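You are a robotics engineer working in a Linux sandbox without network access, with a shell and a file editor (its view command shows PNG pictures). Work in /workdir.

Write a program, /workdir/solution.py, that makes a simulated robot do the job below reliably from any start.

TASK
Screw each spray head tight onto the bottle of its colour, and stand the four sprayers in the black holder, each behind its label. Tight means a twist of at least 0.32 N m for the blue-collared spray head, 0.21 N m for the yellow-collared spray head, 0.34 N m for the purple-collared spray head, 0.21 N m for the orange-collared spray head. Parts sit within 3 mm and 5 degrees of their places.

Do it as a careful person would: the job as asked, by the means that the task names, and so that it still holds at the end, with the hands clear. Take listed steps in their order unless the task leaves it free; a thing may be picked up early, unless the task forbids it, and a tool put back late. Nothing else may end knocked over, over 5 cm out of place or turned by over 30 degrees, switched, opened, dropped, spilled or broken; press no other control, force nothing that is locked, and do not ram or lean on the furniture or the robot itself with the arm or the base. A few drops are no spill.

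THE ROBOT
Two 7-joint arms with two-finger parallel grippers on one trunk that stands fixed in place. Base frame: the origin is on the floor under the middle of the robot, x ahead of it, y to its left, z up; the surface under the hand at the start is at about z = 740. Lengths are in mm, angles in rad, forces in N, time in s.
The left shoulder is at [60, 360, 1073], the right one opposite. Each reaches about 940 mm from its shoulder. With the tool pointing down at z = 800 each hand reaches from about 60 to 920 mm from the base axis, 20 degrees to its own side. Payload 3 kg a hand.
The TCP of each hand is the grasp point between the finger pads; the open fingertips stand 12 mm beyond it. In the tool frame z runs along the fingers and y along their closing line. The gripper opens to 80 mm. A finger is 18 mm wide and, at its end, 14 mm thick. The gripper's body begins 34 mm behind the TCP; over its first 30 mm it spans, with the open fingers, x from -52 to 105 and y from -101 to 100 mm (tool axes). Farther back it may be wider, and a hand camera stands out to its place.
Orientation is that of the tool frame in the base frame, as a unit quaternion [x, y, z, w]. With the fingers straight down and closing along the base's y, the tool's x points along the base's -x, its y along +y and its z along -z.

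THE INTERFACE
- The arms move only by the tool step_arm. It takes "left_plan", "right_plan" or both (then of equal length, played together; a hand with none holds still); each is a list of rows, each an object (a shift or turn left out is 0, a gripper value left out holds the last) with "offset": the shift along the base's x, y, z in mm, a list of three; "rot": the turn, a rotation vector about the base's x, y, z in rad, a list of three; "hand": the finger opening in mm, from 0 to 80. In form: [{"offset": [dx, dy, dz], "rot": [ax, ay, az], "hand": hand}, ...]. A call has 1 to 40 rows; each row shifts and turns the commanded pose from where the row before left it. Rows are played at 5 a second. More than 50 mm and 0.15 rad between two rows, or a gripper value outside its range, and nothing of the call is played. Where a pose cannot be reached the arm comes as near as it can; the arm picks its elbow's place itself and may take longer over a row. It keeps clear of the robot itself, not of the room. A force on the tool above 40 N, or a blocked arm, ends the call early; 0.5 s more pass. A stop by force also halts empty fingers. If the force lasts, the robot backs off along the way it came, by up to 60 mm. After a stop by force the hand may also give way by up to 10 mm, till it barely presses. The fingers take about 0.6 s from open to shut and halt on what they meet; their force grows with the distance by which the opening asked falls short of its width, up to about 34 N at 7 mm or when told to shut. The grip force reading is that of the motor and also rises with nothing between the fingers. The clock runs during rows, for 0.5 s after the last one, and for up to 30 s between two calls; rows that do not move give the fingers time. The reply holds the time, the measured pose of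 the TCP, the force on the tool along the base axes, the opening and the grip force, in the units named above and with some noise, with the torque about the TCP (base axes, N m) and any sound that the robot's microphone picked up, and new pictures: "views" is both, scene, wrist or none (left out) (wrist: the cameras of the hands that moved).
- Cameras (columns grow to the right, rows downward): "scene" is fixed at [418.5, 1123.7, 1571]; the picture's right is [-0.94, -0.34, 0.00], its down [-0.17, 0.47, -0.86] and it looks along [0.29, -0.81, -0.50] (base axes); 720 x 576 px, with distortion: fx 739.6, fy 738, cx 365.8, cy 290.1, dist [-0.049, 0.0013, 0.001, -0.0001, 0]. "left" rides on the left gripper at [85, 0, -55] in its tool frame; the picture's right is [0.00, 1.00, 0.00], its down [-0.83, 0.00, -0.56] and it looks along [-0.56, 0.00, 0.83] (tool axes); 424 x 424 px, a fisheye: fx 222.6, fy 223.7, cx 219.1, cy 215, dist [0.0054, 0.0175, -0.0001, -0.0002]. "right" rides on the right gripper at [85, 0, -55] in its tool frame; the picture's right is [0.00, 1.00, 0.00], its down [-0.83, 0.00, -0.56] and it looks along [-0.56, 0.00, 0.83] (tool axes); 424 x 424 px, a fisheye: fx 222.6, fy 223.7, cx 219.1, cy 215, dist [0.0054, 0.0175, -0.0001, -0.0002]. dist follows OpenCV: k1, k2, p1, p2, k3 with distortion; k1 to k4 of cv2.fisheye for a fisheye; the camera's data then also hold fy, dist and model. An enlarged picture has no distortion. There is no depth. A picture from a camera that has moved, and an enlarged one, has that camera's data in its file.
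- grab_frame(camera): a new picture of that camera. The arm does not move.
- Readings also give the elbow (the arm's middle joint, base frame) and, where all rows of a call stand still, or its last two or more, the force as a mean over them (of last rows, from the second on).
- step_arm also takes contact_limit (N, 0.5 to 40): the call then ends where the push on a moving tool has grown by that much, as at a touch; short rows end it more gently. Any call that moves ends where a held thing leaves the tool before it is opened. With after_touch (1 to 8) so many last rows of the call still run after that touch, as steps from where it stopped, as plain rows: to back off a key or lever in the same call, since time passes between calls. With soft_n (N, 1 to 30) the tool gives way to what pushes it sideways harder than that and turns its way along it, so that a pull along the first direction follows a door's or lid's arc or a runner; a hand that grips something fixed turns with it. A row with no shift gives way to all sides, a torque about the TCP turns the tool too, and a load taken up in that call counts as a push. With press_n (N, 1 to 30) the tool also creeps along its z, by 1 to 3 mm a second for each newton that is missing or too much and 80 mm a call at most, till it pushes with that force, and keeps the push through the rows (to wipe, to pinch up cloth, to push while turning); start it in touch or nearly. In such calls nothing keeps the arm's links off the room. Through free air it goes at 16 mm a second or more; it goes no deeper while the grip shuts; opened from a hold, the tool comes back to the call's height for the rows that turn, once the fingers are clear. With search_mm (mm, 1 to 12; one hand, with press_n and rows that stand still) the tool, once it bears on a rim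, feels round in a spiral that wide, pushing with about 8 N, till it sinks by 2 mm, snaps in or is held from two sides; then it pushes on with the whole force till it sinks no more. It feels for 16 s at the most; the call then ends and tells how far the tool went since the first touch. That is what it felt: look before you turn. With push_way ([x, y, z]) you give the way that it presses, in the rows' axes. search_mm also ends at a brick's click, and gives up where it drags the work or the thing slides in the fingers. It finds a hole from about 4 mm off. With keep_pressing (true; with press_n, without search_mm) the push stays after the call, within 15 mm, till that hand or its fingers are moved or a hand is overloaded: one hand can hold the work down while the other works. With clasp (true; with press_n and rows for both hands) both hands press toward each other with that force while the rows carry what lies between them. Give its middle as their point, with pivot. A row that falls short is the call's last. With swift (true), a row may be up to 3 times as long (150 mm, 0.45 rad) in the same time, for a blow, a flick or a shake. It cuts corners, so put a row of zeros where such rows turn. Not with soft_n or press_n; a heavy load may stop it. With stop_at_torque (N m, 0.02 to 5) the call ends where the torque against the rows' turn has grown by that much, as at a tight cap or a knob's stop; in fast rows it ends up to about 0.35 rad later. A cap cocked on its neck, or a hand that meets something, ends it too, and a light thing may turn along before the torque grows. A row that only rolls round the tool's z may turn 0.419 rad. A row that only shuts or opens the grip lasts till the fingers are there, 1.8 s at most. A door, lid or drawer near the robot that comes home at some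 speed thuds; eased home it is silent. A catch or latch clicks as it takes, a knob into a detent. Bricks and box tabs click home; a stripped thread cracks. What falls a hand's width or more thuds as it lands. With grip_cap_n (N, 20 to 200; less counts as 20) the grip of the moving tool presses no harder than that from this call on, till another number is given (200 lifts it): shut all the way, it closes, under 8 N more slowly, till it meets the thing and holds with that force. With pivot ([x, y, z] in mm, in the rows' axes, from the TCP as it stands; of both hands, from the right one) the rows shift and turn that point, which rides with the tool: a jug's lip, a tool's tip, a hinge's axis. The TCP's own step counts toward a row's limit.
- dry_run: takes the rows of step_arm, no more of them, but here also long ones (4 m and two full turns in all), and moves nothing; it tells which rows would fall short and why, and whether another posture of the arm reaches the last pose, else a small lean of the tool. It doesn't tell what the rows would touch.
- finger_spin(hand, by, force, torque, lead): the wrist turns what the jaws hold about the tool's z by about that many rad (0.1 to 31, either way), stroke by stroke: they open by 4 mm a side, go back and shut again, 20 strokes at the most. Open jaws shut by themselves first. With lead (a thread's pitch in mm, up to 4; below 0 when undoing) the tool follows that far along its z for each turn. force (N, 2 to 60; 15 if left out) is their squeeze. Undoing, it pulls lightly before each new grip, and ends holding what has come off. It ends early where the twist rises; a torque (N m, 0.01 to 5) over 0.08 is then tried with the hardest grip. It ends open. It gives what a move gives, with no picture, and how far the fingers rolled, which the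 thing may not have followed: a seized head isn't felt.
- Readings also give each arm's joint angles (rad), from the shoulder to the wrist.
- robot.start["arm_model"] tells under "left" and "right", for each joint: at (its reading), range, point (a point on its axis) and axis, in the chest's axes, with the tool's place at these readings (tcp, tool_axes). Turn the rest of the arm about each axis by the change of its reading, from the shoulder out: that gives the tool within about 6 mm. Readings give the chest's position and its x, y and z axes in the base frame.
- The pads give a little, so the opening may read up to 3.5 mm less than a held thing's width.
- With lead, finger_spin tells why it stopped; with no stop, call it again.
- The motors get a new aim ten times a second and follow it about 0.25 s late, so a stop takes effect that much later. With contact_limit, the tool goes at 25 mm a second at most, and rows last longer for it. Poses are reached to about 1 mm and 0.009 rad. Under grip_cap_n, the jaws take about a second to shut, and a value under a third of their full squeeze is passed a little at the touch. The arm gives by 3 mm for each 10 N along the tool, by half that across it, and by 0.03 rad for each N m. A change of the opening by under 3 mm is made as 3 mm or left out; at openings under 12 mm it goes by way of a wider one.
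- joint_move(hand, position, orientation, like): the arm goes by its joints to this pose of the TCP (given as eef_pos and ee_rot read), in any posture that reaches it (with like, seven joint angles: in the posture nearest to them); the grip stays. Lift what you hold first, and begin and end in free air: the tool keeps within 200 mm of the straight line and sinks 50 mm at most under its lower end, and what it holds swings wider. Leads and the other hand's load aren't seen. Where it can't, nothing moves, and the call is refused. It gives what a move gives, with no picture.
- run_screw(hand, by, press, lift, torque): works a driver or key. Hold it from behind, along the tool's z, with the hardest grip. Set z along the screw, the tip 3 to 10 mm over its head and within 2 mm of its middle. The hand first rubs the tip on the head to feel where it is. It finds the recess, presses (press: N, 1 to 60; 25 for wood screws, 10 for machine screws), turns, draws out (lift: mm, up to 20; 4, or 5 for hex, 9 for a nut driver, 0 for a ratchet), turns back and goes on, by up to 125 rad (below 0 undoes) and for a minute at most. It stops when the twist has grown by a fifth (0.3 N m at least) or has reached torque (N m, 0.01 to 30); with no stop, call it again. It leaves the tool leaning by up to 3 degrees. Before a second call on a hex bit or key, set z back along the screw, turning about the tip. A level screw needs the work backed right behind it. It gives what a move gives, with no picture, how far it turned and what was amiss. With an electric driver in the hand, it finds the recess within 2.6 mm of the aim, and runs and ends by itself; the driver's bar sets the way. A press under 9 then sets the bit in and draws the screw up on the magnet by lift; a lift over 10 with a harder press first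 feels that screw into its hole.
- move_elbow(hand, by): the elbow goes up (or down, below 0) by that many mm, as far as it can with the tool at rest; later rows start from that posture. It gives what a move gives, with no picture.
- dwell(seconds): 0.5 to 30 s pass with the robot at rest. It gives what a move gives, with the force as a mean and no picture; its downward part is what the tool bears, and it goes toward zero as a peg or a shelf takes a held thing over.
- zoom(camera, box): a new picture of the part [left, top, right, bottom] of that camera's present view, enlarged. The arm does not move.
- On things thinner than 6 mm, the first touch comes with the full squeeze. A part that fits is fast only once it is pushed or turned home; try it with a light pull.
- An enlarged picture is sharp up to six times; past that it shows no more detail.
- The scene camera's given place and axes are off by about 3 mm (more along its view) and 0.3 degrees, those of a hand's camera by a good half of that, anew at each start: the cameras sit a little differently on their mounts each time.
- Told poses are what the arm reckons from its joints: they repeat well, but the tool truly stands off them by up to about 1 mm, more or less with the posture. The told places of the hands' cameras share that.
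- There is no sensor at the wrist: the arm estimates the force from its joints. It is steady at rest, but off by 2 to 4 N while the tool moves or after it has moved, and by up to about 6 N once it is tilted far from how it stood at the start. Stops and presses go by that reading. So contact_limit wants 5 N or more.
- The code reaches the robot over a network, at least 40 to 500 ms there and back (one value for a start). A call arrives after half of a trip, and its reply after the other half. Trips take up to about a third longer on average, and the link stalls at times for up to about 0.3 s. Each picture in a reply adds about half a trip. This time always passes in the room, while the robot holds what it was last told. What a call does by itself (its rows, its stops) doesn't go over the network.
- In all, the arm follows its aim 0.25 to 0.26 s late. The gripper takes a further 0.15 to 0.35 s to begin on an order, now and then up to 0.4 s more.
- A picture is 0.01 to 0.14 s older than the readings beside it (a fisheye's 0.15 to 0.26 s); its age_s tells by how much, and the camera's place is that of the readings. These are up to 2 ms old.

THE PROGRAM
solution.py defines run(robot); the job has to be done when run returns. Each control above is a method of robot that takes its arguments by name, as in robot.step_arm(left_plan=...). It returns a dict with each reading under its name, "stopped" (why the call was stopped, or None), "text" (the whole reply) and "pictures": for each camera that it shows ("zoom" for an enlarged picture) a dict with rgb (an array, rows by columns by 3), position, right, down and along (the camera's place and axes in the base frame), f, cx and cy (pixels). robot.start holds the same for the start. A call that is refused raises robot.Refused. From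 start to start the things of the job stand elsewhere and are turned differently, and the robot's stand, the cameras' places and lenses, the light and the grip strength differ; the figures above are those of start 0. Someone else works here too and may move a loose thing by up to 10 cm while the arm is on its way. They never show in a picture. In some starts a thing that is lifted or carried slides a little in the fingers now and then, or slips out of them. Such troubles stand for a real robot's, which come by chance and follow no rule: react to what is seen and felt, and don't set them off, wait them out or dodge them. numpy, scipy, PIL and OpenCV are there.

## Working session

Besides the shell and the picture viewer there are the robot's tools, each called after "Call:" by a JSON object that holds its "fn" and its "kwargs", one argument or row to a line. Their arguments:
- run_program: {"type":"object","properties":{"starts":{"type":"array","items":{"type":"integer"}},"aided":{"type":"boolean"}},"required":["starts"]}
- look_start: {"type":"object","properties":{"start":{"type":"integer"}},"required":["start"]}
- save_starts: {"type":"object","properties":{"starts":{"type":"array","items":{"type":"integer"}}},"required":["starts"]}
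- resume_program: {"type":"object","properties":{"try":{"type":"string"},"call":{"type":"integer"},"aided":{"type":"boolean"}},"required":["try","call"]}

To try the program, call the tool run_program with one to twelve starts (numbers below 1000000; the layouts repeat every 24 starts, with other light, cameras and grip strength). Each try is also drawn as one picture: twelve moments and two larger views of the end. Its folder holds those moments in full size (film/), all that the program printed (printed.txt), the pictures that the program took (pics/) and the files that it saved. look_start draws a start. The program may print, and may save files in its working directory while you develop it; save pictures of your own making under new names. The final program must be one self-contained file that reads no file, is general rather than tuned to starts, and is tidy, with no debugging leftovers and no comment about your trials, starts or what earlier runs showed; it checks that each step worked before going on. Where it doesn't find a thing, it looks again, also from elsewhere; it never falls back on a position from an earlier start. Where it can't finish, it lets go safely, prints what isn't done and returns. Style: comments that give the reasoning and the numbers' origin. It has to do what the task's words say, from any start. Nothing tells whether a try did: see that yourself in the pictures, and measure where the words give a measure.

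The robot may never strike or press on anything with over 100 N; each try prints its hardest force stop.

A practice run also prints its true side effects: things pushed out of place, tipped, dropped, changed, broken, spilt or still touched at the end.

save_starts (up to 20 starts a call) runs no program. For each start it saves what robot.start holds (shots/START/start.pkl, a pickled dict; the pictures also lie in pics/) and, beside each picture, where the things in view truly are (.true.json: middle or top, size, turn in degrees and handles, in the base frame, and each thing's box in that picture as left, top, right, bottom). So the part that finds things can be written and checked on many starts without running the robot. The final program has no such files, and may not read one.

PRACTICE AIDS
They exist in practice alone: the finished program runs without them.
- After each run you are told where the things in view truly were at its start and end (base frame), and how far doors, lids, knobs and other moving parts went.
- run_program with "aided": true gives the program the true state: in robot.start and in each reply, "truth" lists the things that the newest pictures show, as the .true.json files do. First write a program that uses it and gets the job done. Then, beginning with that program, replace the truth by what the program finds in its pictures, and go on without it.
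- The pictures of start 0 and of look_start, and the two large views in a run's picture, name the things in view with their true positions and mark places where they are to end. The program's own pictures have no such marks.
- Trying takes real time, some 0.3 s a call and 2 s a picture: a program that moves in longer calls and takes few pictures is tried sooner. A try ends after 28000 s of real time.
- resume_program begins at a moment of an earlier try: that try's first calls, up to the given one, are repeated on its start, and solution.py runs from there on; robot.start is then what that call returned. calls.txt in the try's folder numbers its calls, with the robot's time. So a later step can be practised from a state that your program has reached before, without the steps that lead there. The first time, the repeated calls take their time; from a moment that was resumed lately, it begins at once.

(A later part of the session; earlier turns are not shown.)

Call:
{"fn": "run_program", "kwargs": {
  "starts": [132,133,134,135,136,137,138,139,140,141,142,143]
}}

```text
start 132: the program ran to its end; ended at 1404 s after 707 calls; force stops 0; side effects: none; picture: runs/043_start132/film.png
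truly, at the start (base frame, mm): blue bottle middle [605.0, -6.0, 809.0], turned -176.0 degrees; yellow bottle middle [528.0, -214.0, 811.0], turned -109.0 degrees; purple bottle middle [836.0, -39.0, 809.0], turned -74.0 degrees; orange bottle middle [476.0, 8.0, 811.0], turned -94.0 degrees; blue-collared spray head middle [732.0, -579.0, 764.0], turned 146.0 degrees; yellow-collared spray head middle [503.0, -585.0, 839.0], turned -90.0 degrees; purple-collared spray head middle [573.0, -585.0, 839.0], turned -90.0 degrees; orange-collared spray head middle [643.0, -585.0, 839.0], turned -90.0 degrees; yellow trigger middle [503.0, -557.0, 885.0], turned to -0.0 degrees (shut 0.0, open 20.0); purple trigger middle [573.0, -557.0, 885.0], turned to -0.0 degrees (shut 0.0, open 20.0); orange trigger middle [643.0, -557.0, 885.0], turned to -0.0 degrees (shut 0.0, open 20.0); folded teal t-shirt middle [468.0, 328.0, 788.0], turned -90.0 degrees; folded teal t-shirt middle [466.0, 323.0, 769.0], turned -89.0 degrees
truly, at the end (base frame, mm): blue bottle middle [669.0, -137.0, 813.0], turned -139.0 degrees; yellow bottle middle [669.0, -237.0, 815.0], turned 54.0 degrees; purple bottle middle [668.0, -337.0, 813.0], turned -18.0 degrees; orange bottle middle [668.0, -438.0, 815.0], turned 60.0 degrees; blue-collared spray head middle [686.0, -137.0, 843.0], turned 180.0 degrees; yellow-collared spray head middle [686.0, -237.0, 846.0], turned -180.0 degrees; purple-collared spray head middle [685.0, -336.0, 843.0], turned -179.0 degrees; orange-collared spray head middle [685.0, -438.0, 846.0], turned 180.0 degrees; orange trigger middle [714.0, -438.0, 892.0], turned to -0.0 degrees (shut 0.0, open 20.0); blue trigger middle [714.0, -137.0, 889.0], turned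 to -0.0 degrees (shut 0.0, open 20.0); yellow trigger middle [714.0, -237.0, 892.0], turned to -0.0 degrees (shut 0.0, open 20.0); purple trigger middle [713.0, -336.0, 889.0], turned to -0.0 degrees (shut 0.0, open 20.0)
truly, parts that move: yellow trigger turns from 0 (shut) to 20 (open) degrees: -0 at the start, -0 to -0 on the way, -0 at the end; purple trigger turns from 0 (shut) to 20 (open) degrees: -0 at the start, -0 to -0 on the way, -0 at the end; orange trigger turns from 0 (shut) to 20 (open) degrees: -0 at the start, -0 to -0 on the way, -0 at the end; blue trigger turns from 0 (shut) to 20 (open) degrees: -0 at the start, -0 to -0 on the way, -0 at the end
Looking again: the purple bottle is not where it was

start 133: the program ran to its end; ended at 1257 s after 680 calls; force stops 0; side effects: none; picture: runs/043_start133/film.png
truly, at the start (base frame, mm): blue bottle middle [715.0, 295.0, 809.0], turned -81.0 degrees; yellow bottle middle [605.0, 177.0, 811.0], turned -102.0 degrees; purple bottle middle [861.0, 273.0, 809.0], turned -117.0 degrees; orange bottle middle [545.0, 290.0, 811.0], turned -93.0 degrees; blue-collared spray head middle [813.0, -285.0, 839.0], turned -90.0 degrees; yellow-collared spray head middle [603.0, -285.0, 839.0], turned -90.0 degrees; purple-collared spray head middle [673.0, -285.0, 839.0], turned -90.0 degrees; orange-collared spray head middle [743.0, -285.0, 839.0], turned -90.0 degrees; yellow trigger middle [603.0, -257.0, 885.0], turned to -0.0 degrees (shut 0.0, open 20.0); purple trigger middle [673.0, -257.0, 885.0], turned to -0.0 degrees (shut 0.0, open 20.0); orange trigger middle [743.0, -257.0, 885.0], turned to -0.0 degrees (shut 0.0, open 20.0); blue trigger middle [813.0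, -257.0, 885.0], turned to -0.0 degrees (shut 0.0, open 20.0)
truly, at the end (base frame, mm): blue bottle middle [767.0, 163.0, 813.0], turned -116.0 degrees; yellow bottle middle [768.0, 62.0, 815.0], turned -120.0 degrees; purple bottle middle [768.0, -37.0, 813.0], turned -160.0 degrees; orange bottle middle [768.0, -137.0, 815.0], turned -120.0 degrees; blue-collared spray head middle [784.0, 162.0, 843.0], turned 179.0 degrees; yellow-collared spray head middle [786.0, 63.0, 846.0], turned -179.0 degrees; purple-collared spray head middle [785.0, -36.0, 843.0], turned -179.0 degrees; orange-collared spray head middle [785.0, -138.0, 846.0], turned 180.0 degrees; orange trigger middle [813.0, -138.0, 892.0], turned to -0.0 degrees (shut 0.0, open 20.0); blue trigger middle [813.0, 162.0, 889.0], turned to -0.0 degrees (shut 0.0, open 20.0); yellow trigger middle [814.0, 63.0, 892.0], turned to -0.0 degrees (shut 0.0, open 20.0); purple trigger middle [813.0, -36.0, 889.0], turned to -0.0 degrees (shut 0.0, open 20.0)
truly, parts that move: yellow trigger turns from 0 (shut) to 20 (open) degrees: -0 at the start, -0 to -0 on the way, -0 at the end; purple trigger turns from 0 (shut) to 20 (open) degrees: -0 at the start, -0 to -0 on the way, -0 at the end; orange trigger turns from 0 (shut) to 20 (open) degrees: -0 at the start, -0 to -0 on the way, -0 at the end; blue trigger turns from 0 (shut) to 20 (open) degrees: -0 at the start, -0 to -0 on the way, -0 at the end

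start 134: the program ran to its end; ended at 1205 s after 741 calls; force stops 0; side effects: none; picture: runs/043_start134/film.png
truly, at the start (base frame, mm): blue bottle middle [696.0, 286.0, 809.0], turned -88.0 degrees; yellow bottle middle [580.0, 156.0, 811.0], turned 77.0 degrees; purple bottle middle [869.0, 248.0, 809.0], turned -58.0 degrees; orange bottle middle [587.0, 296.0, 811.0], turned -71.0 degrees; blue-collared spray head middle [813.0, -285.0, 839.0], turned -90.0 degrees; yellow-collared spray head middle [603.0, -285.0, 839.0], turned -90.0 degrees; purple-collared spray head middle [673.0, -285.0, 839.0], turned -90.0 degrees; orange-collared spray head middle [743.0, -285.0, 839.0], turned -90.0 degrees; yellow trigger middle [603.0, -257.0, 885.0], turned to -0.0 degrees (shut 0.0, open 20.0); purple trigger middle [673.0, -257.0, 885.0], turned to -0.0 degrees (shut 0.0, open 20.0); orange trigger middle [743.0, -257.0, 885.0], turned to -0.0 degrees (shut 0.0, open 20.0); blue trigger middle [813.0, -257.0, 885.0], turned to -0.0 degrees (shut 0.0, open 20.0)
truly, at the end (base frame, mm): blue bottle middle [768.0, 164.0, 813.0], turned -121.0 degrees; yellow bottle middle [768.0, 63.0, 815.0], turned 55.0 degrees; purple bottle middle [768.0, -37.0, 813.0], turned -108.0 degrees; orange bottle middle [768.0, -138.0, 815.0], turned -116.0 degrees; blue-collared spray head middle [786.0, 164.0, 843.0], turned -179.0 degrees; yellow-collared spray head middle [785.0, 63.0, 846.0], turned -179.0 degrees; purple-collared spray head middle [785.0, -36.0, 843.0], turned -179.0 degrees; orange-collared spray head middle [786.0, -138.0, 846.0], turned 180.0 degrees; orange trigger middle [814.0, -138.0, 892.0], turned to -0.0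 degrees (shut 0.0, open 20.0); blue trigger middle [814.0, 165.0, 889.0], turned to -0.0 degrees (shut 0.0, open 20.0); yellow trigger middle [814.0, 63.0, 892.0], turned to -0.0 degrees (shut 0.0, open 20.0); purple trigger middle [813.0, -36.0, 889.0], turned to -0.0 degrees (shut 0.0, open 20.0)
truly, parts that move: yellow trigger turns from 0 (shut) to 20 (open) degrees: -0 at the start, -0 to -0 on the way, -0 at the end; purple trigger turns from 0 (shut) to 20 (open) degrees: -0 at the start, -0 to -0 on the way, -0 at the end; orange trigger turns from 0 (shut) to 20 (open) degrees: -0 at the start, -0 to -0 on the way, -0 at the end; blue trigger turns from 0 (shut) to 20 (open) degrees: -0 at the start, -0 to -0 on the way, -0 at the end
Looking again: the blue bottle slipped out of the left hand
Looking again: the blue bottle slipped out of the left hand

start 135: the program ran to its end; ended at 1091 s after 652 calls; force stops 0; side effects: none; picture: runs/043_start135/film.png
truly, at the start (base frame, mm): blue bottle middle [700.0, 297.0, 809.0], turned -90.0 degrees; yellow bottle middle [633.0, 68.0, 811.0], turned -86.0 degrees; purple bottle middle [932.0, 145.0, 809.0], turned -16.0 degrees; orange bottle middle [573.0, 300.0, 811.0], turned -117.0 degrees; blue-collared spray head middle [813.0, -285.0, 839.0], turned -90.0 degrees; yellow-collared spray head middle [603.0, -285.0, 839.0], turned -90.0 degrees; purple-collared spray head middle [673.0, -285.0, 839.0], turned -90.0 degrees; orange-collared spray head middle [743.0, -285.0, 839.0], turned -90.0 degrees; yellow trigger middle [603.0, -257.0, 885.0], turned to -0.0 degrees (shut 0.0, open 20.0); purple trigger middle [673.0, -257.0, 885.0], turned to -0.0 degrees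 (shut 0.0, open 20.0); orange trigger middle [743.0, -257.0, 885.0], turned to -0.0 degrees (shut 0.0, open 20.0); blue trigger middle [813.0, -257.0, 885.0], turned to -0.0 degrees (shut 0.0, open 20.0)
truly, at the end (base frame, mm): blue bottle middle [767.0, 164.0, 813.0], turned -114.0 degrees; yellow bottle middle [769.0, 63.0, 815.0], turned -98.0 degrees; purple bottle middle [768.0, -36.0, 813.0], turned -124.0 degrees; orange bottle middle [769.0, -137.0, 815.0], turned -142.0 degrees; blue-collared spray head middle [784.0, 164.0, 843.0], turned -180.0 degrees; yellow-collared spray head middle [786.0, 64.0, 846.0], turned -179.0 degrees; purple-collared spray head middle [785.0, -36.0, 843.0], turned -179.0 degrees; orange-collared spray head middle [786.0, -137.0, 846.0], turned 180.0 degrees; orange trigger middle [814.0, -137.0, 892.0], turned to -0.0 degrees (shut 0.0, open 20.0); blue trigger middle [813.0, 164.0, 889.0], turned to -0.0 degrees (shut 0.0, open 20.0); yellow trigger middle [814.0, 64.0, 892.0], turned to -0.0 degrees (shut 0.0, open 20.0); purple trigger middle [813.0, -35.0, 889.0], turned to -0.0 degrees (shut 0.0, open 20.0)
truly, parts that move: yellow trigger turns from 0 (shut) to 20 (open) degrees: -0 at the start, -0 to -0 on the way, -0 at the end; purple trigger turns from 0 (shut) to 20 (open) degrees: -0 at the start, -0 to -0 on the way, -0 at the end; orange trigger turns from 0 (shut) to 20 (open) degrees: -0 at the start, -0 to -0 on the way, -0 at the end; blue trigger turns from 0 (shut) to 20 (open) degrees: -0 at the start, -0 to -0 on the way, -0 at the end

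start 136: the program ran to its end; ended at 1236 s after 696 calls; force stops 0; side effects: none; picture: runs/043_start136/film.png
truly, at the start (base frame, mm): blue bottle middle [715.0, 297.0, 809.0], turned -96.0 degrees; yellow bottle middle [581.0, 135.0, 811.0], turned -92.0 degrees; purple bottle middle [888.0, 287.0, 809.0], turned -64.0 degrees; orange bottle middle [545.0, 283.0, 811.0], turned 91.0 degrees; blue-collared spray head middle [813.0, -285.0, 839.0], turned -90.0 degrees; yellow-collared spray head middle [603.0, -285.0, 839.0], turned -90.0 degrees; purple-collared spray head middle [673.0, -285.0, 839.0], turned -90.0 degrees; orange-collared spray head middle [743.0, -285.0, 839.0], turned -90.0 degrees; yellow trigger middle [603.0, -257.0, 885.0], turned to -0.0 degrees (shut 0.0, open 20.0); purple trigger middle [673.0, -257.0, 885.0], turned to -0.0 degrees (shut 0.0, open 20.0); orange trigger middle [743.0, -257.0, 885.0], turned to -0.0 degrees (shut 0.0, open 20.0); blue trigger middle [813.0, -257.0, 885.0], turned to -0.0 degrees (shut 0.0, open 20.0)
truly, at the end (base frame, mm): blue bottle middle [768.0, 162.0, 814.0], turned -131.0 degrees; yellow bottle middle [768.0, 64.0, 815.0], turned -103.0 degrees; purple bottle middle [768.0, -36.0, 813.0], turned -101.0 degrees; orange bottle middle [769.0, -137.0, 815.0], turned 71.0 degrees; blue-collared spray head middle [785.0, 162.0, 843.0], turned 180.0 degrees; yellow-collared spray head middle [786.0, 64.0, 846.0], turned -179.0 degrees; purple-collared spray head middle [785.0, -36.0, 843.0], turned -180.0 degrees; orange-collared spray head middle [786.0, -137.0, 846.0], turned 179.0 degrees; orange trigger middle [814.0, -138.0, 892.0], turned to -0.0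 degrees (shut 0.0, open 20.0); blue trigger middle [814.0, 162.0, 889.0], turned to -0.0 degrees (shut 0.0, open 20.0); yellow trigger middle [814.0, 65.0, 892.0], turned to -0.0 degrees (shut 0.0, open 20.0); purple trigger middle [814.0, -36.0, 889.0], turned to -0.0 degrees (shut 0.0, open 20.0)
truly, parts that move: yellow trigger turns from 0 (shut) to 20 (open) degrees: -0 at the start, -0 to -0 on the way, -0 at the end; purple trigger turns from 0 (shut) to 20 (open) degrees: -0 at the start, -0 to -0 on the way, -0 at the end; orange trigger turns from 0 (shut) to 20 (open) degrees: -0 at the start, -0 to -0 on the way, -0 at the end; blue trigger turns from 0 (shut) to 20 (open) degrees: -0 at the start, -0 to -0 on the way, -0 at the end
Looking again: the left hand missed the orange bottle

start 137: the program ran to its end; ended at 1224 s after 727 calls; force stops 0; side effects: none; picture: runs/043_start137/film.png
truly, at the start (base frame, mm): blue bottle middle [706.0, 341.0, 809.0], turned -89.0 degrees; yellow bottle middle [568.0, 79.0, 811.0], turned 40.0 degrees; purple bottle middle [933.0, 265.0, 809.0], turned -64.0 degrees; orange bottle middle [547.0, 309.0, 811.0], turned 159.0 degrees; blue-collared spray head middle [813.0, -235.0, 839.0], turned -90.0 degrees; yellow-collared spray head middle [603.0, -235.0, 839.0], turned -90.0 degrees; purple-collared spray head middle [673.0, -235.0, 839.0], turned -90.0 degrees; orange-collared spray head middle [743.0, -235.0, 839.0], turned -90.0 degrees; yellow trigger middle [603.0, -207.0, 885.0], turned to -0.0 degrees (shut 0.0, open 20.0); purple trigger middle [673.0, -207.0, 885.0], turned to -0.0 degrees (shut 0.0, open 20.0); orange trigger middle [743.0, -207.0, 885.0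], turned to -0.0 degrees (shut 0.0, open 20.0); blue trigger middle [813.0, -207.0, 885.0], turned to -0.0 degrees (shut 0.0, open 20.0); lane divider middle [648.0, -525.0, 775.0], turned -90.0 degrees
truly, at the end (base frame, mm): blue bottle middle [768.0, 213.0, 813.0], turned -135.0 degrees; yellow bottle middle [768.0, 113.0, 815.0], turned -125.0 degrees; purple bottle middle [768.0, 13.0, 813.0], turned 146.0 degrees; orange bottle middle [768.0, -88.0, 815.0], turned 127.0 degrees; blue-collared spray head middle [785.0, 213.0, 843.0], turned -179.0 degrees; yellow-collared spray head middle [785.0, 113.0, 846.0], turned -180.0 degrees; purple-collared spray head middle [785.0, 14.0, 843.0], turned -179.0 degrees; orange-collared spray head middle [785.0, -88.0, 846.0], turned 180.0 degrees; orange trigger middle [813.0, -88.0, 892.0], turned to -0.0 degrees (shut 0.0, open 20.0); blue trigger middle [813.0, 214.0, 889.0], turned to -0.0 degrees (shut 0.0, open 20.0); yellow trigger middle [813.0, 114.0, 892.0], turned to -0.0 degrees (shut 0.0, open 20.0); purple trigger middle [814.0, 14.0, 889.0], turned to -0.0 degrees (shut 0.0, open 20.0)
truly, parts that move: yellow trigger turns from 0 (shut) to 20 (open) degrees: -0 at the start, -0 to -0 on the way, -0 at the end; purple trigger turns from 0 (shut) to 20 (open) degrees: -0 at the start, -0 to -0 on the way, -0 at the end; orange trigger turns from 0 (shut) to 20 (open) degrees: -0 at the start, -0 to -0 on the way, -0 at the end; blue trigger turns from 0 (shut) to 20 (open) degrees: -0 at the start, -0 to -0 on the way, -0 at the end
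Looking again: the yellow head slipped out of the right hand

start 138: the program ran to its end; ended at 1359 s after 681 calls; force stops 0; side effects: none; picture: runs/043_start138/film.png
truly, at the start (base frame, mm): blue bottle middle [714.0, 296.0, 809.0], turned -87.0 degrees; yellow bottle middle [595.0, 174.0, 811.0], turned 26.0 degrees; purple bottle middle [890.0, 297.0, 809.0], turned -91.0 degrees; orange bottle middle [541.0, 310.0, 811.0], turned -91.0 degrees; blue-collared spray head middle [813.0, -285.0, 839.0], turned -90.0 degrees; yellow-collared spray head middle [603.0, -285.0, 839.0], turned -90.0 degrees; purple-collared spray head middle [673.0, -285.0, 839.0], turned -90.0 degrees; orange-collared spray head middle [743.0, -285.0, 839.0], turned -90.0 degrees; yellow trigger middle [603.0, -257.0, 885.0], turned to -0.0 degrees (shut 0.0, open 20.0); purple trigger middle [673.0, -257.0, 885.0], turned to -0.0 degrees (shut 0.0, open 20.0); orange trigger middle [743.0, -257.0, 885.0], turned to -0.0 degrees (shut 0.0, open 20.0); blue trigger middle [813.0, -257.0, 885.0], turned to -0.0 degrees (shut 0.0, open 20.0)
truly, at the end (base frame, mm): blue bottle middle [768.0, 164.0, 813.0], turned -115.0 degrees; yellow bottle middle [768.0, 63.0, 815.0], turned -1.0 degrees; purple bottle middle [768.0, -38.0, 813.0], turned -147.0 degrees; orange bottle middle [768.0, -138.0, 815.0], turned -126.0 degrees; blue-collared spray head middle [785.0, 163.0, 843.0], turned 179.0 degrees; yellow-collared spray head middle [785.0, 63.0, 846.0], turned -179.0 degrees; purple-collared spray head middle [785.0, -37.0, 843.0], turned -179.0 degrees; orange-collared spray head middle [785.0, -138.0, 846.0], turned 179.0 degrees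; orange trigger middle [813.0, -139.0, 892.0], turned to -0.0 degrees (shut 0.0, open 20.0); blue trigger middle [813.0, 163.0, 889.0], turned to -0.0 degrees (shut 0.0, open 20.0); yellow trigger middle [814.0, 64.0, 892.0], turned to -0.0 degrees (shut 0.0, open 20.0); purple trigger middle [813.0, -37.0, 889.0], turned to -0.0 degrees (shut 0.0, open 20.0)
truly, parts that move: yellow trigger turns from 0 (shut) to 20 (open) degrees: -0 at the start, -0 to -0 on the way, -0 at the end; purple trigger turns from 0 (shut) to 20 (open) degrees: -0 at the start, -0 to -0 on the way, -0 at the end; orange trigger turns from 0 (shut) to 20 (open) degrees: -0 at the start, -0 to -0 on the way, -0 at the end; blue trigger turns from 0 (shut) to 20 (open) degrees: -0 at the start, -0 to -0 on the way, -0 at the end

start 139: the program ran to its end; ended at 1132 s after 677 calls; force stops 0; side effects: none; picture: runs/043_start139/film.png
truly, at the start (base frame, mm): blue bottle middle [697.0, 295.0, 809.0], turned -90.0 degrees; yellow bottle middle [548.0, 61.0, 811.0], turned 150.0 degrees; purple bottle middle [869.0, 219.0, 809.0], turned -67.0 degrees; orange bottle middle [540.0, 190.0, 811.0], turned -108.0 degrees; blue-collared spray head middle [813.0, -285.0, 839.0], turned -90.0 degrees; yellow-collared spray head middle [603.0, -285.0, 839.0], turned -90.0 degrees; purple-collared spray head middle [673.0, -285.0, 839.0], turned -90.0 degrees; orange-collared spray head middle [743.0, -285.0, 839.0], turned -90.0 degrees; yellow trigger middle [603.0, -257.0, 885.0], turned to -0.0 degrees (shut 0.0, open 20.0); purple trigger middle [673.0, -257.0, 885.0], turned to -0.0 degrees (shut 0.0, open 20.0); orange trigger middle [743.0, -257.0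, 885.0], turned to -0.0 degrees (shut 0.0, open 20.0); blue trigger middle [813.0, -257.0, 885.0], turned to -0.0 degrees (shut 0.0, open 20.0)
truly, at the end (base frame, mm): blue bottle middle [767.0, 163.0, 813.0], turned -114.0 degrees; yellow bottle middle [768.0, 63.0, 815.0], turned 147.0 degrees; purple bottle middle [768.0, -36.0, 813.0], turned -99.0 degrees; orange bottle middle [768.0, -138.0, 815.0], turned -128.0 degrees; blue-collared spray head middle [785.0, 163.0, 843.0], turned -180.0 degrees; yellow-collared spray head middle [785.0, 63.0, 846.0], turned -179.0 degrees; purple-collared spray head middle [785.0, -36.0, 843.0], turned -180.0 degrees; orange-collared spray head middle [785.0, -138.0, 846.0], turned 179.0 degrees; orange trigger middle [813.0, -138.0, 892.0], turned to -0.0 degrees (shut 0.0, open 20.0); blue trigger middle [813.0, 163.0, 889.0], turned to -0.0 degrees (shut 0.0, open 20.0); yellow trigger middle [813.0, 63.0, 892.0], turned to -0.0 degrees (shut 0.0, open 20.0); purple trigger middle [813.0, -36.0, 889.0], turned to -0.0 degrees (shut 0.0, open 20.0)
truly, parts that move: yellow trigger turns from 0 (shut) to 20 (open) degrees: -0 at the start, -0 to -0 on the way, -0 at the end; purple trigger turns from 0 (shut) to 20 (open) degrees: -0 at the start, -0 to -0 on the way, -0 at the end; orange trigger turns from 0 (shut) to 20 (open) degrees: -0 at the start, -0 to -0 on the way, -0 at the end; blue trigger turns from 0 (shut) to 20 (open) degrees: -0 at the start, -0 to -0 on the way, -0 at the end
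Looking again: the orange bottle is not where it was

start 140: the program ran to its end; ended at 1218 s after 687 calls; force stops 0; side effects: none; picture: runs/043_start140/film.png
truly, at the start (base frame, mm): blue bottle middle [690.0, 310.0, 809.0], turned -96.0 degrees; yellow bottle middle [595.0, 179.0, 811.0], turned -124.0 degrees; purple bottle middle [901.0, 309.0, 809.0], turned -77.0 degrees; orange bottle middle [573.0, 324.0, 811.0], turned 14.0 degrees; blue-collared spray head middle [813.0, -285.0, 839.0], turned -90.0 degrees; yellow-collared spray head middle [603.0, -285.0, 839.0], turned -90.0 degrees; purple-collared spray head middle [673.0, -285.0, 839.0], turned -90.0 degrees; orange-collared spray head middle [743.0, -285.0, 839.0], turned -90.0 degrees; yellow trigger middle [603.0, -257.0, 885.0], turned to -0.0 degrees (shut 0.0, open 20.0); purple trigger middle [673.0, -257.0, 885.0], turned to -0.0 degrees (shut 0.0, open 20.0); orange trigger middle [743.0, -257.0, 885.0], turned to -0.0 degrees (shut 0.0, open 20.0); blue trigger middle [813.0, -257.0, 885.0], turned to -0.0 degrees (shut 0.0, open 20.0); lane divider middle [648.0, -575.0, 775.0], turned -90.0 degrees; folded teal t-shirt middle [567.0, 628.0, 788.0], turned -90.0 degrees
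truly, at the end (base frame, mm): blue bottle middle [768.0, 164.0, 813.0], turned -130.0 degrees; yellow bottle middle [768.0, 64.0, 815.0], turned -155.0 degrees; purple bottle middle [768.0, -36.0, 813.0], turned -159.0 degrees; orange bottle middle [768.0, -138.0, 815.0], turned -28.0 degrees; blue-collared spray head middle [785.0, 164.0, 843.0], turned -180.0 degrees; yellow-collared spray head middle [785.0, 64.0, 846.0], turned -180.0 degrees; purple-collared spray head middle [785.0, -36.0, 843.0], turned -180.0 degrees; orange-collared spray head middle [785.0, -138.0, 846.0], turned 180.0 degrees; orange trigger middle [814.0, -138.0, 892.0], turned to -0.0 degrees (shut 0.0, open 20.0); blue trigger middle [813.0, 164.0, 889.0], turned to -0.0 degrees (shut 0.0, open 20.0); yellow trigger middle [814.0, 64.0, 892.0], turned to -0.0 degrees (shut 0.0, open 20.0); purple trigger middle [814.0, -36.0, 889.0], turned to -0.0 degrees (shut 0.0, open 20.0)
truly, parts that move: yellow trigger turns from 0 (shut) to 20 (open) degrees: -0 at the start, -0 to -0 on the way, -0 at the end; purple trigger turns from 0 (shut) to 20 (open) degrees: -0 at the start, -0 to -0 on the way, -0 at the end; orange trigger turns from 0 (shut) to 20 (open) degrees: -0 at the start, -0 to -0 on the way, -0 at the end; blue trigger turns from 0 (shut) to 20 (open) degrees: -0 at the start, -0 to -0 on the way, -0 at the end
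Looking again: the blue bottle is not where it was

start 141: the program ran to its end; ended at 1413 s after 727 calls; force stops 0; side effects: none; picture: runs/043_start141/film.png
truly, at the start (base frame, mm): blue bottle middle [706.0, 297.0, 809.0], turned -87.0 degrees; yellow bottle middle [548.0, 164.0, 811.0], turned -119.0 degrees; purple bottle middle [904.0, 252.0, 809.0], turned -89.0 degrees; orange bottle middle [543.0, 298.0, 811.0], turned -64.0 degrees; blue-collared spray head middle [813.0, -285.0, 839.0], turned -90.0 degrees; yellow-collared spray head middle [571.0, -266.0, 771.0], turned 17.0 degrees; purple-collared spray head middle [673.0, -285.0, 839.0], turned -90.0 degrees; orange-collared spray head middle [743.0, -285.0, 839.0], turned -90.0 degrees; purple trigger middle [673.0, -257.0, 885.0], turned to -0.0 degrees (shut 0.0, open 20.0); orange trigger middle [743.0, -257.0, 885.0], turned to -0.0 degrees (shut 0.0, open 20.0); blue trigger middle [813.0, -257.0, 885.0], turned to -0.0 degrees (shut 0.0, open 20.0); yellow trigger middle [558.0, -317.0, 757.0], turned to -0.0 degrees (shut 0.0, open 20.0); lane divider middle [648.0, -575.0, 775.0], turned -90.0 degrees
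truly, at the end (base frame, mm): blue bottle middle [767.0, 163.0, 813.0], turned -135.0 degrees; yellow bottle middle [767.0, 62.0, 815.0], turned -50.0 degrees; purple bottle middle [768.0, -36.0, 813.0], turned -155.0 degrees; orange bottle middle [768.0, -137.0, 815.0], turned -98.0 degrees; blue-collared spray head middle [785.0, 163.0, 843.0], turned 179.0 degrees; yellow-collared spray head middle [784.0, 63.0, 846.0], turned -180.0 degrees; purple-collared spray head middle [785.0, -36.0, 843.0], turned 180.0 degrees; orange-collared spray head middle [785.0, -137.0, 846.0], turned -180.0 degrees; orange trigger middle [814.0, -137.0, 892.0], turned to -0.0 degrees (shut 0.0, open 20.0); blue trigger middle [813.0, 163.0, 889.0], turned to -0.0 degrees (shut 0.0, open 20.0); yellow trigger middle [813.0, 63.0, 892.0], turned to -0.0 degrees (shut 0.0, open 20.0); purple trigger middle [813.0, -36.0, 889.0], turned to -0.0 degrees (shut 0.0, open 20.0)
truly, parts that move: purple trigger turns from 0 (shut) to 20 (open) degrees: -0 at the start, -0 to -0 on the way, -0 at the end; orange trigger turns from 0 (shut) to 20 (open) degrees: -0 at the start, -0 to -0 on the way, -0 at the end; blue trigger turns from 0 (shut) to 20 (open) degrees: -0 at the start, -0 to -0 on the way, -0 at the end; yellow trigger turns from 0 (shut) to 20 (open) degrees: -0 at the start, -0 to -0 on the way, -0 at the end

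start 142: the program ran to its end; ended at 1272 s after 714 calls; force stops 0; side effects: none; picture: runs/043_start142/film.png
truly, at the start (base frame, mm): blue bottle middle [711.0, 388.0, 809.0], turned -86.0 degrees; yellow bottle middle [558.0, 224.0, 811.0], turned -101.0 degrees; purple bottle middle [908.0, 261.0, 809.0], turned -136.0 degrees; orange bottle middle [596.0, 343.0, 811.0], turned -78.0 degrees; blue-collared spray head middle [813.0, -185.0, 839.0], turned -90.0 degrees; yellow-collared spray head middle [603.0, -185.0, 839.0], turned -90.0 degrees; purple-collared spray head middle [673.0, -185.0, 839.0], turned -90.0 degrees; orange-collared spray head middle [743.0, -185.0, 839.0], turned -90.0 degrees; yellow trigger middle [603.0, -157.0, 885.0], turned to -0.0 degrees (shut 0.0, open 20.0); purple trigger middle [673.0, -157.0, 885.0], turned to -0.0 degrees (shut 0.0, open 20.0); orange trigger middle [743.0, -157.0, 885.0], turned to -0.0 degrees (shut 0.0, open 20.0); blue trigger middle [813.0, -157.0, 885.0], turned to -0.0 degrees (shut 0.0, open 20.0)
truly, at the end (base frame, mm): blue bottle middle [767.0, 263.0, 813.0], turned -128.0 degrees; yellow bottle middle [768.0, 163.0, 815.0], turned -130.0 degrees; purple bottle middle [767.0, 64.0, 813.0], turned 102.0 degrees; orange bottle middle [768.0, -37.0, 815.0], turned -119.0 degrees; blue-collared spray head middle [784.0, 263.0, 843.0], turned 179.0 degrees; yellow-collared spray head middle [785.0, 163.0, 846.0], turned -179.0 degrees; purple-collared spray head middle [784.0, 64.0, 843.0], turned -180.0 degrees; orange-collared spray head middle [785.0, -37.0, 846.0], turned -180.0 degrees; orange trigger middle [814.0, -37.0, 892.0], turned to -0.0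 degrees (shut 0.0, open 20.0); blue trigger middle [812.0, 263.0, 889.0], turned to -0.0 degrees (shut 0.0, open 20.0); yellow trigger middle [813.0, 163.0, 892.0], turned to -0.0 degrees (shut 0.0, open 20.0); purple trigger middle [813.0, 64.0, 889.0], turned to -0.0 degrees (shut 0.0, open 20.0)
truly, parts that move: yellow trigger turns from 0 (shut) to 20 (open) degrees: -0 at the start, -0 to -0 on the way, -0 at the end; purple trigger turns from 0 (shut) to 20 (open) degrees: -0 at the start, -0 to -0 on the way, -0 at the end; orange trigger turns from 0 (shut) to 20 (open) degrees: -0 at the start, -0 to -0 on the way, -0 at the end; blue trigger turns from 0 (shut) to 20 (open) degrees: -0 at the start, -0 to -0 on the way, -0 at the end
Looking again: the orange bottle is not where it was

start 143: the program ran to its end; ended at 1348 s after 742 calls; force stops 0; side effects: none; picture: runs/043_start143/film.png
truly, at the start (base frame, mm): blue bottle middle [707.0, 384.0, 809.0], turned 176.0 degrees; yellow bottle middle [641.0, 268.0, 811.0], turned -107.0 degrees; purple bottle middle [837.0, 394.0, 809.0], turned -91.0 degrees; orange bottle middle [579.0, 383.0, 811.0], turned -97.0 degrees; blue-collared spray head middle [813.0, -185.0, 839.0], turned -90.0 degrees; yellow-collared spray head middle [603.0, -185.0, 839.0], turned -90.0 degrees; purple-collared spray head middle [673.0, -185.0, 839.0], turned -90.0 degrees; orange-collared spray head middle [743.0, -185.0, 839.0], turned -90.0 degrees; purple trigger middle [673.0, -157.0, 885.0], turned to -0.0 degrees (shut 0.0, open 20.0); orange trigger middle [743.0, -157.0, 885.0], turned to -0.0 degrees (shut 0.0, open 20.0); yellow trigger middle [603.0, -157.0, 885.0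], turned to -0.0 degrees (shut 0.0, open 20.0); blue trigger middle [813.0, -157.0, 885.0], turned to -0.0 degrees (shut 0.0, open 20.0)
truly, at the end (base frame, mm): blue bottle middle [768.0, 263.0, 813.0], turned 150.0 degrees; yellow bottle middle [768.0, 163.0, 815.0], turned -142.0 degrees; purple bottle middle [767.0, 62.0, 813.0], turned -124.0 degrees; orange bottle middle [767.0, -37.0, 815.0], turned -136.0 degrees; blue-collared spray head middle [785.0, 264.0, 843.0], turned -180.0 degrees; yellow-collared spray head middle [785.0, 164.0, 846.0], turned -179.0 degrees; purple-collared spray head middle [785.0, 62.0, 843.0], turned -180.0 degrees; orange-collared spray head middle [784.0, -37.0, 846.0], turned -179.0 degrees; orange trigger middle [813.0, -37.0, 892.0], turned to -0.0 degrees (shut 0.0, open 20.0); blue trigger middle [814.0, 264.0, 889.0], turned to -0.0 degrees (shut 0.0, open 20.0); yellow trigger middle [814.0, 164.0, 892.0], turned to -0.0 degrees (shut 0.0, open 20.0); purple trigger middle [813.0, 62.0, 889.0], turned to -0.0 degrees (shut 0.0, open 20.0)
truly, parts that move: purple trigger turns from 0 (shut) to 20 (open) degrees: -0 at the start, -0 to -0 on the way, -0 at the end; orange trigger turns from 0 (shut) to 20 (open) degrees: -0 at the start, -0 to -0 on the way, -0 at the end; yellow trigger turns from 0 (shut) to 20 (open) degrees: -0 at the start, -0 to -0 on the way, -0 at the end; blue trigger turns from 0 (shut) to 20 (open) degrees: -0 at the start, -0 to -0 on the way, -0 at the end
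```

View /workdir/runs/043_start136/film.png

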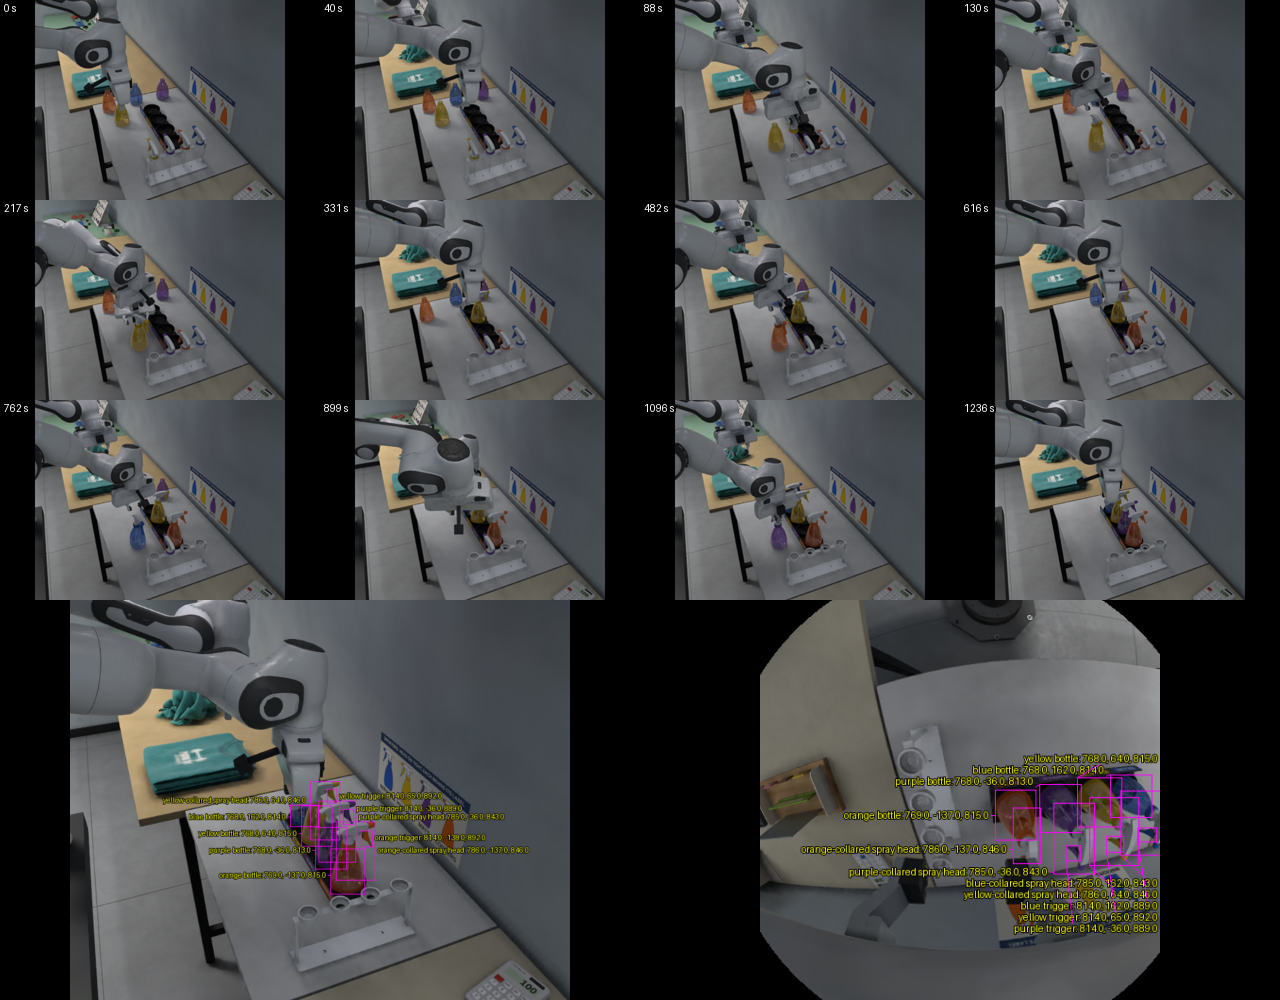

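```bash
cd /workdir && grep -n -B8 -A8 "missed the" runs/042_start10/trace.txt | cut -c1-240; ls runs/043_start136; head -5 runs/043_start136/calls.txt | cut -c1-200
```

```text
36-   v13 c99 l orange bottle (542.3,234.4,0.1) a98 l0.0 q0.96 eb[0.3,0.4,0.3] y-94 t0
37-   grip orange bottle l [542.7,234.6,140.8] w25.9 F[1.2,0.7,-0.2] tilt 35 [0.0, 0.4, 0.4, 2.1, -0.7, 1.2, -0.5]
38-   v14 c106 l orange bottle (887.5,130.5,11.3) a0 l0.7 q0.95 eb[0.6,0.6,-0.5] y167 t0
39-   lower True l [887.6,132.5,140.9] w25.9 F[0.8,-0.4,0.3] (886.8,132.8,-0.7) a0 l0.1
40-   v15 c111 l orange bottle (886.4,133.4,-0.1) a1 l0.0 q0.96 eb[1.4,0.4,0.2] y167 t0
41-[169s c111] transfer yellow bottle right 27 (531.6,131.4,0.0) a-120 l0.0
42-   unwind l [514.7,414.0,405.7] w55.9 F[0.9,0.4,1.2] [-0.8, -0.3, 0.5, 2.2, 0.5, 1.3, -1.9] [-0.0, -0.3, -0.2, 2.2, 0.3, 1.2, -1.7]
43-   v16 c118 r yellow bottle (591.3,85.3,0.1) a-127 l0.0 q0.97 eb[1.3,0.3,0.3] y177 t0
44:[194s c123] TROUBLE the right hand missed the yellow bottle < run _main run transfer take close_in
45-[194s c123] back_off
46-[198s c125] survey
47-   v17 c136 find True yellow bottle (525.7,99.7,-0.1) a-65 l0.0 q0.98 eb[-0.3,-1.3,0.1] y177 t0
48-[211s c136] transfer yellow bottle left 27 (531.6,131.4,0.0) a-60 l0.0
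49-   v18 c141 l yellow bottle (525.0,101.5,0.0) a-63 l0.0 q0.95 eb[-1.0,0.5,0.3] y177 t0
50-   grip yellow bottle l [524.7,101.3,140.9] w26.3 F[0.3,-0.3,1.1] tilt 0 [0.2, 0.3, 0.3, 2.3, -0.1, 0.6, 0.2]
51-   v19 c149 l yellow bottle (531.0,131.0,11.7) a-60 l0.4 q0.97 eb[0.5,0.1,-0.0] y180 t0
52-   lower True l [531.2,131.5,141.0] w26.3 F[0.1,-0.5,1.6] (532.3,132.0,-0.1) a-60 l0.3
calls.txt
film
film.png
pics
printed.txt
solution.py
1 0.2 s grab_frame
2 0.4 s grab_frame
3 0.6 s grab_frame
4 0.9 s grab_frame
5 1.1 s grab_frame
```

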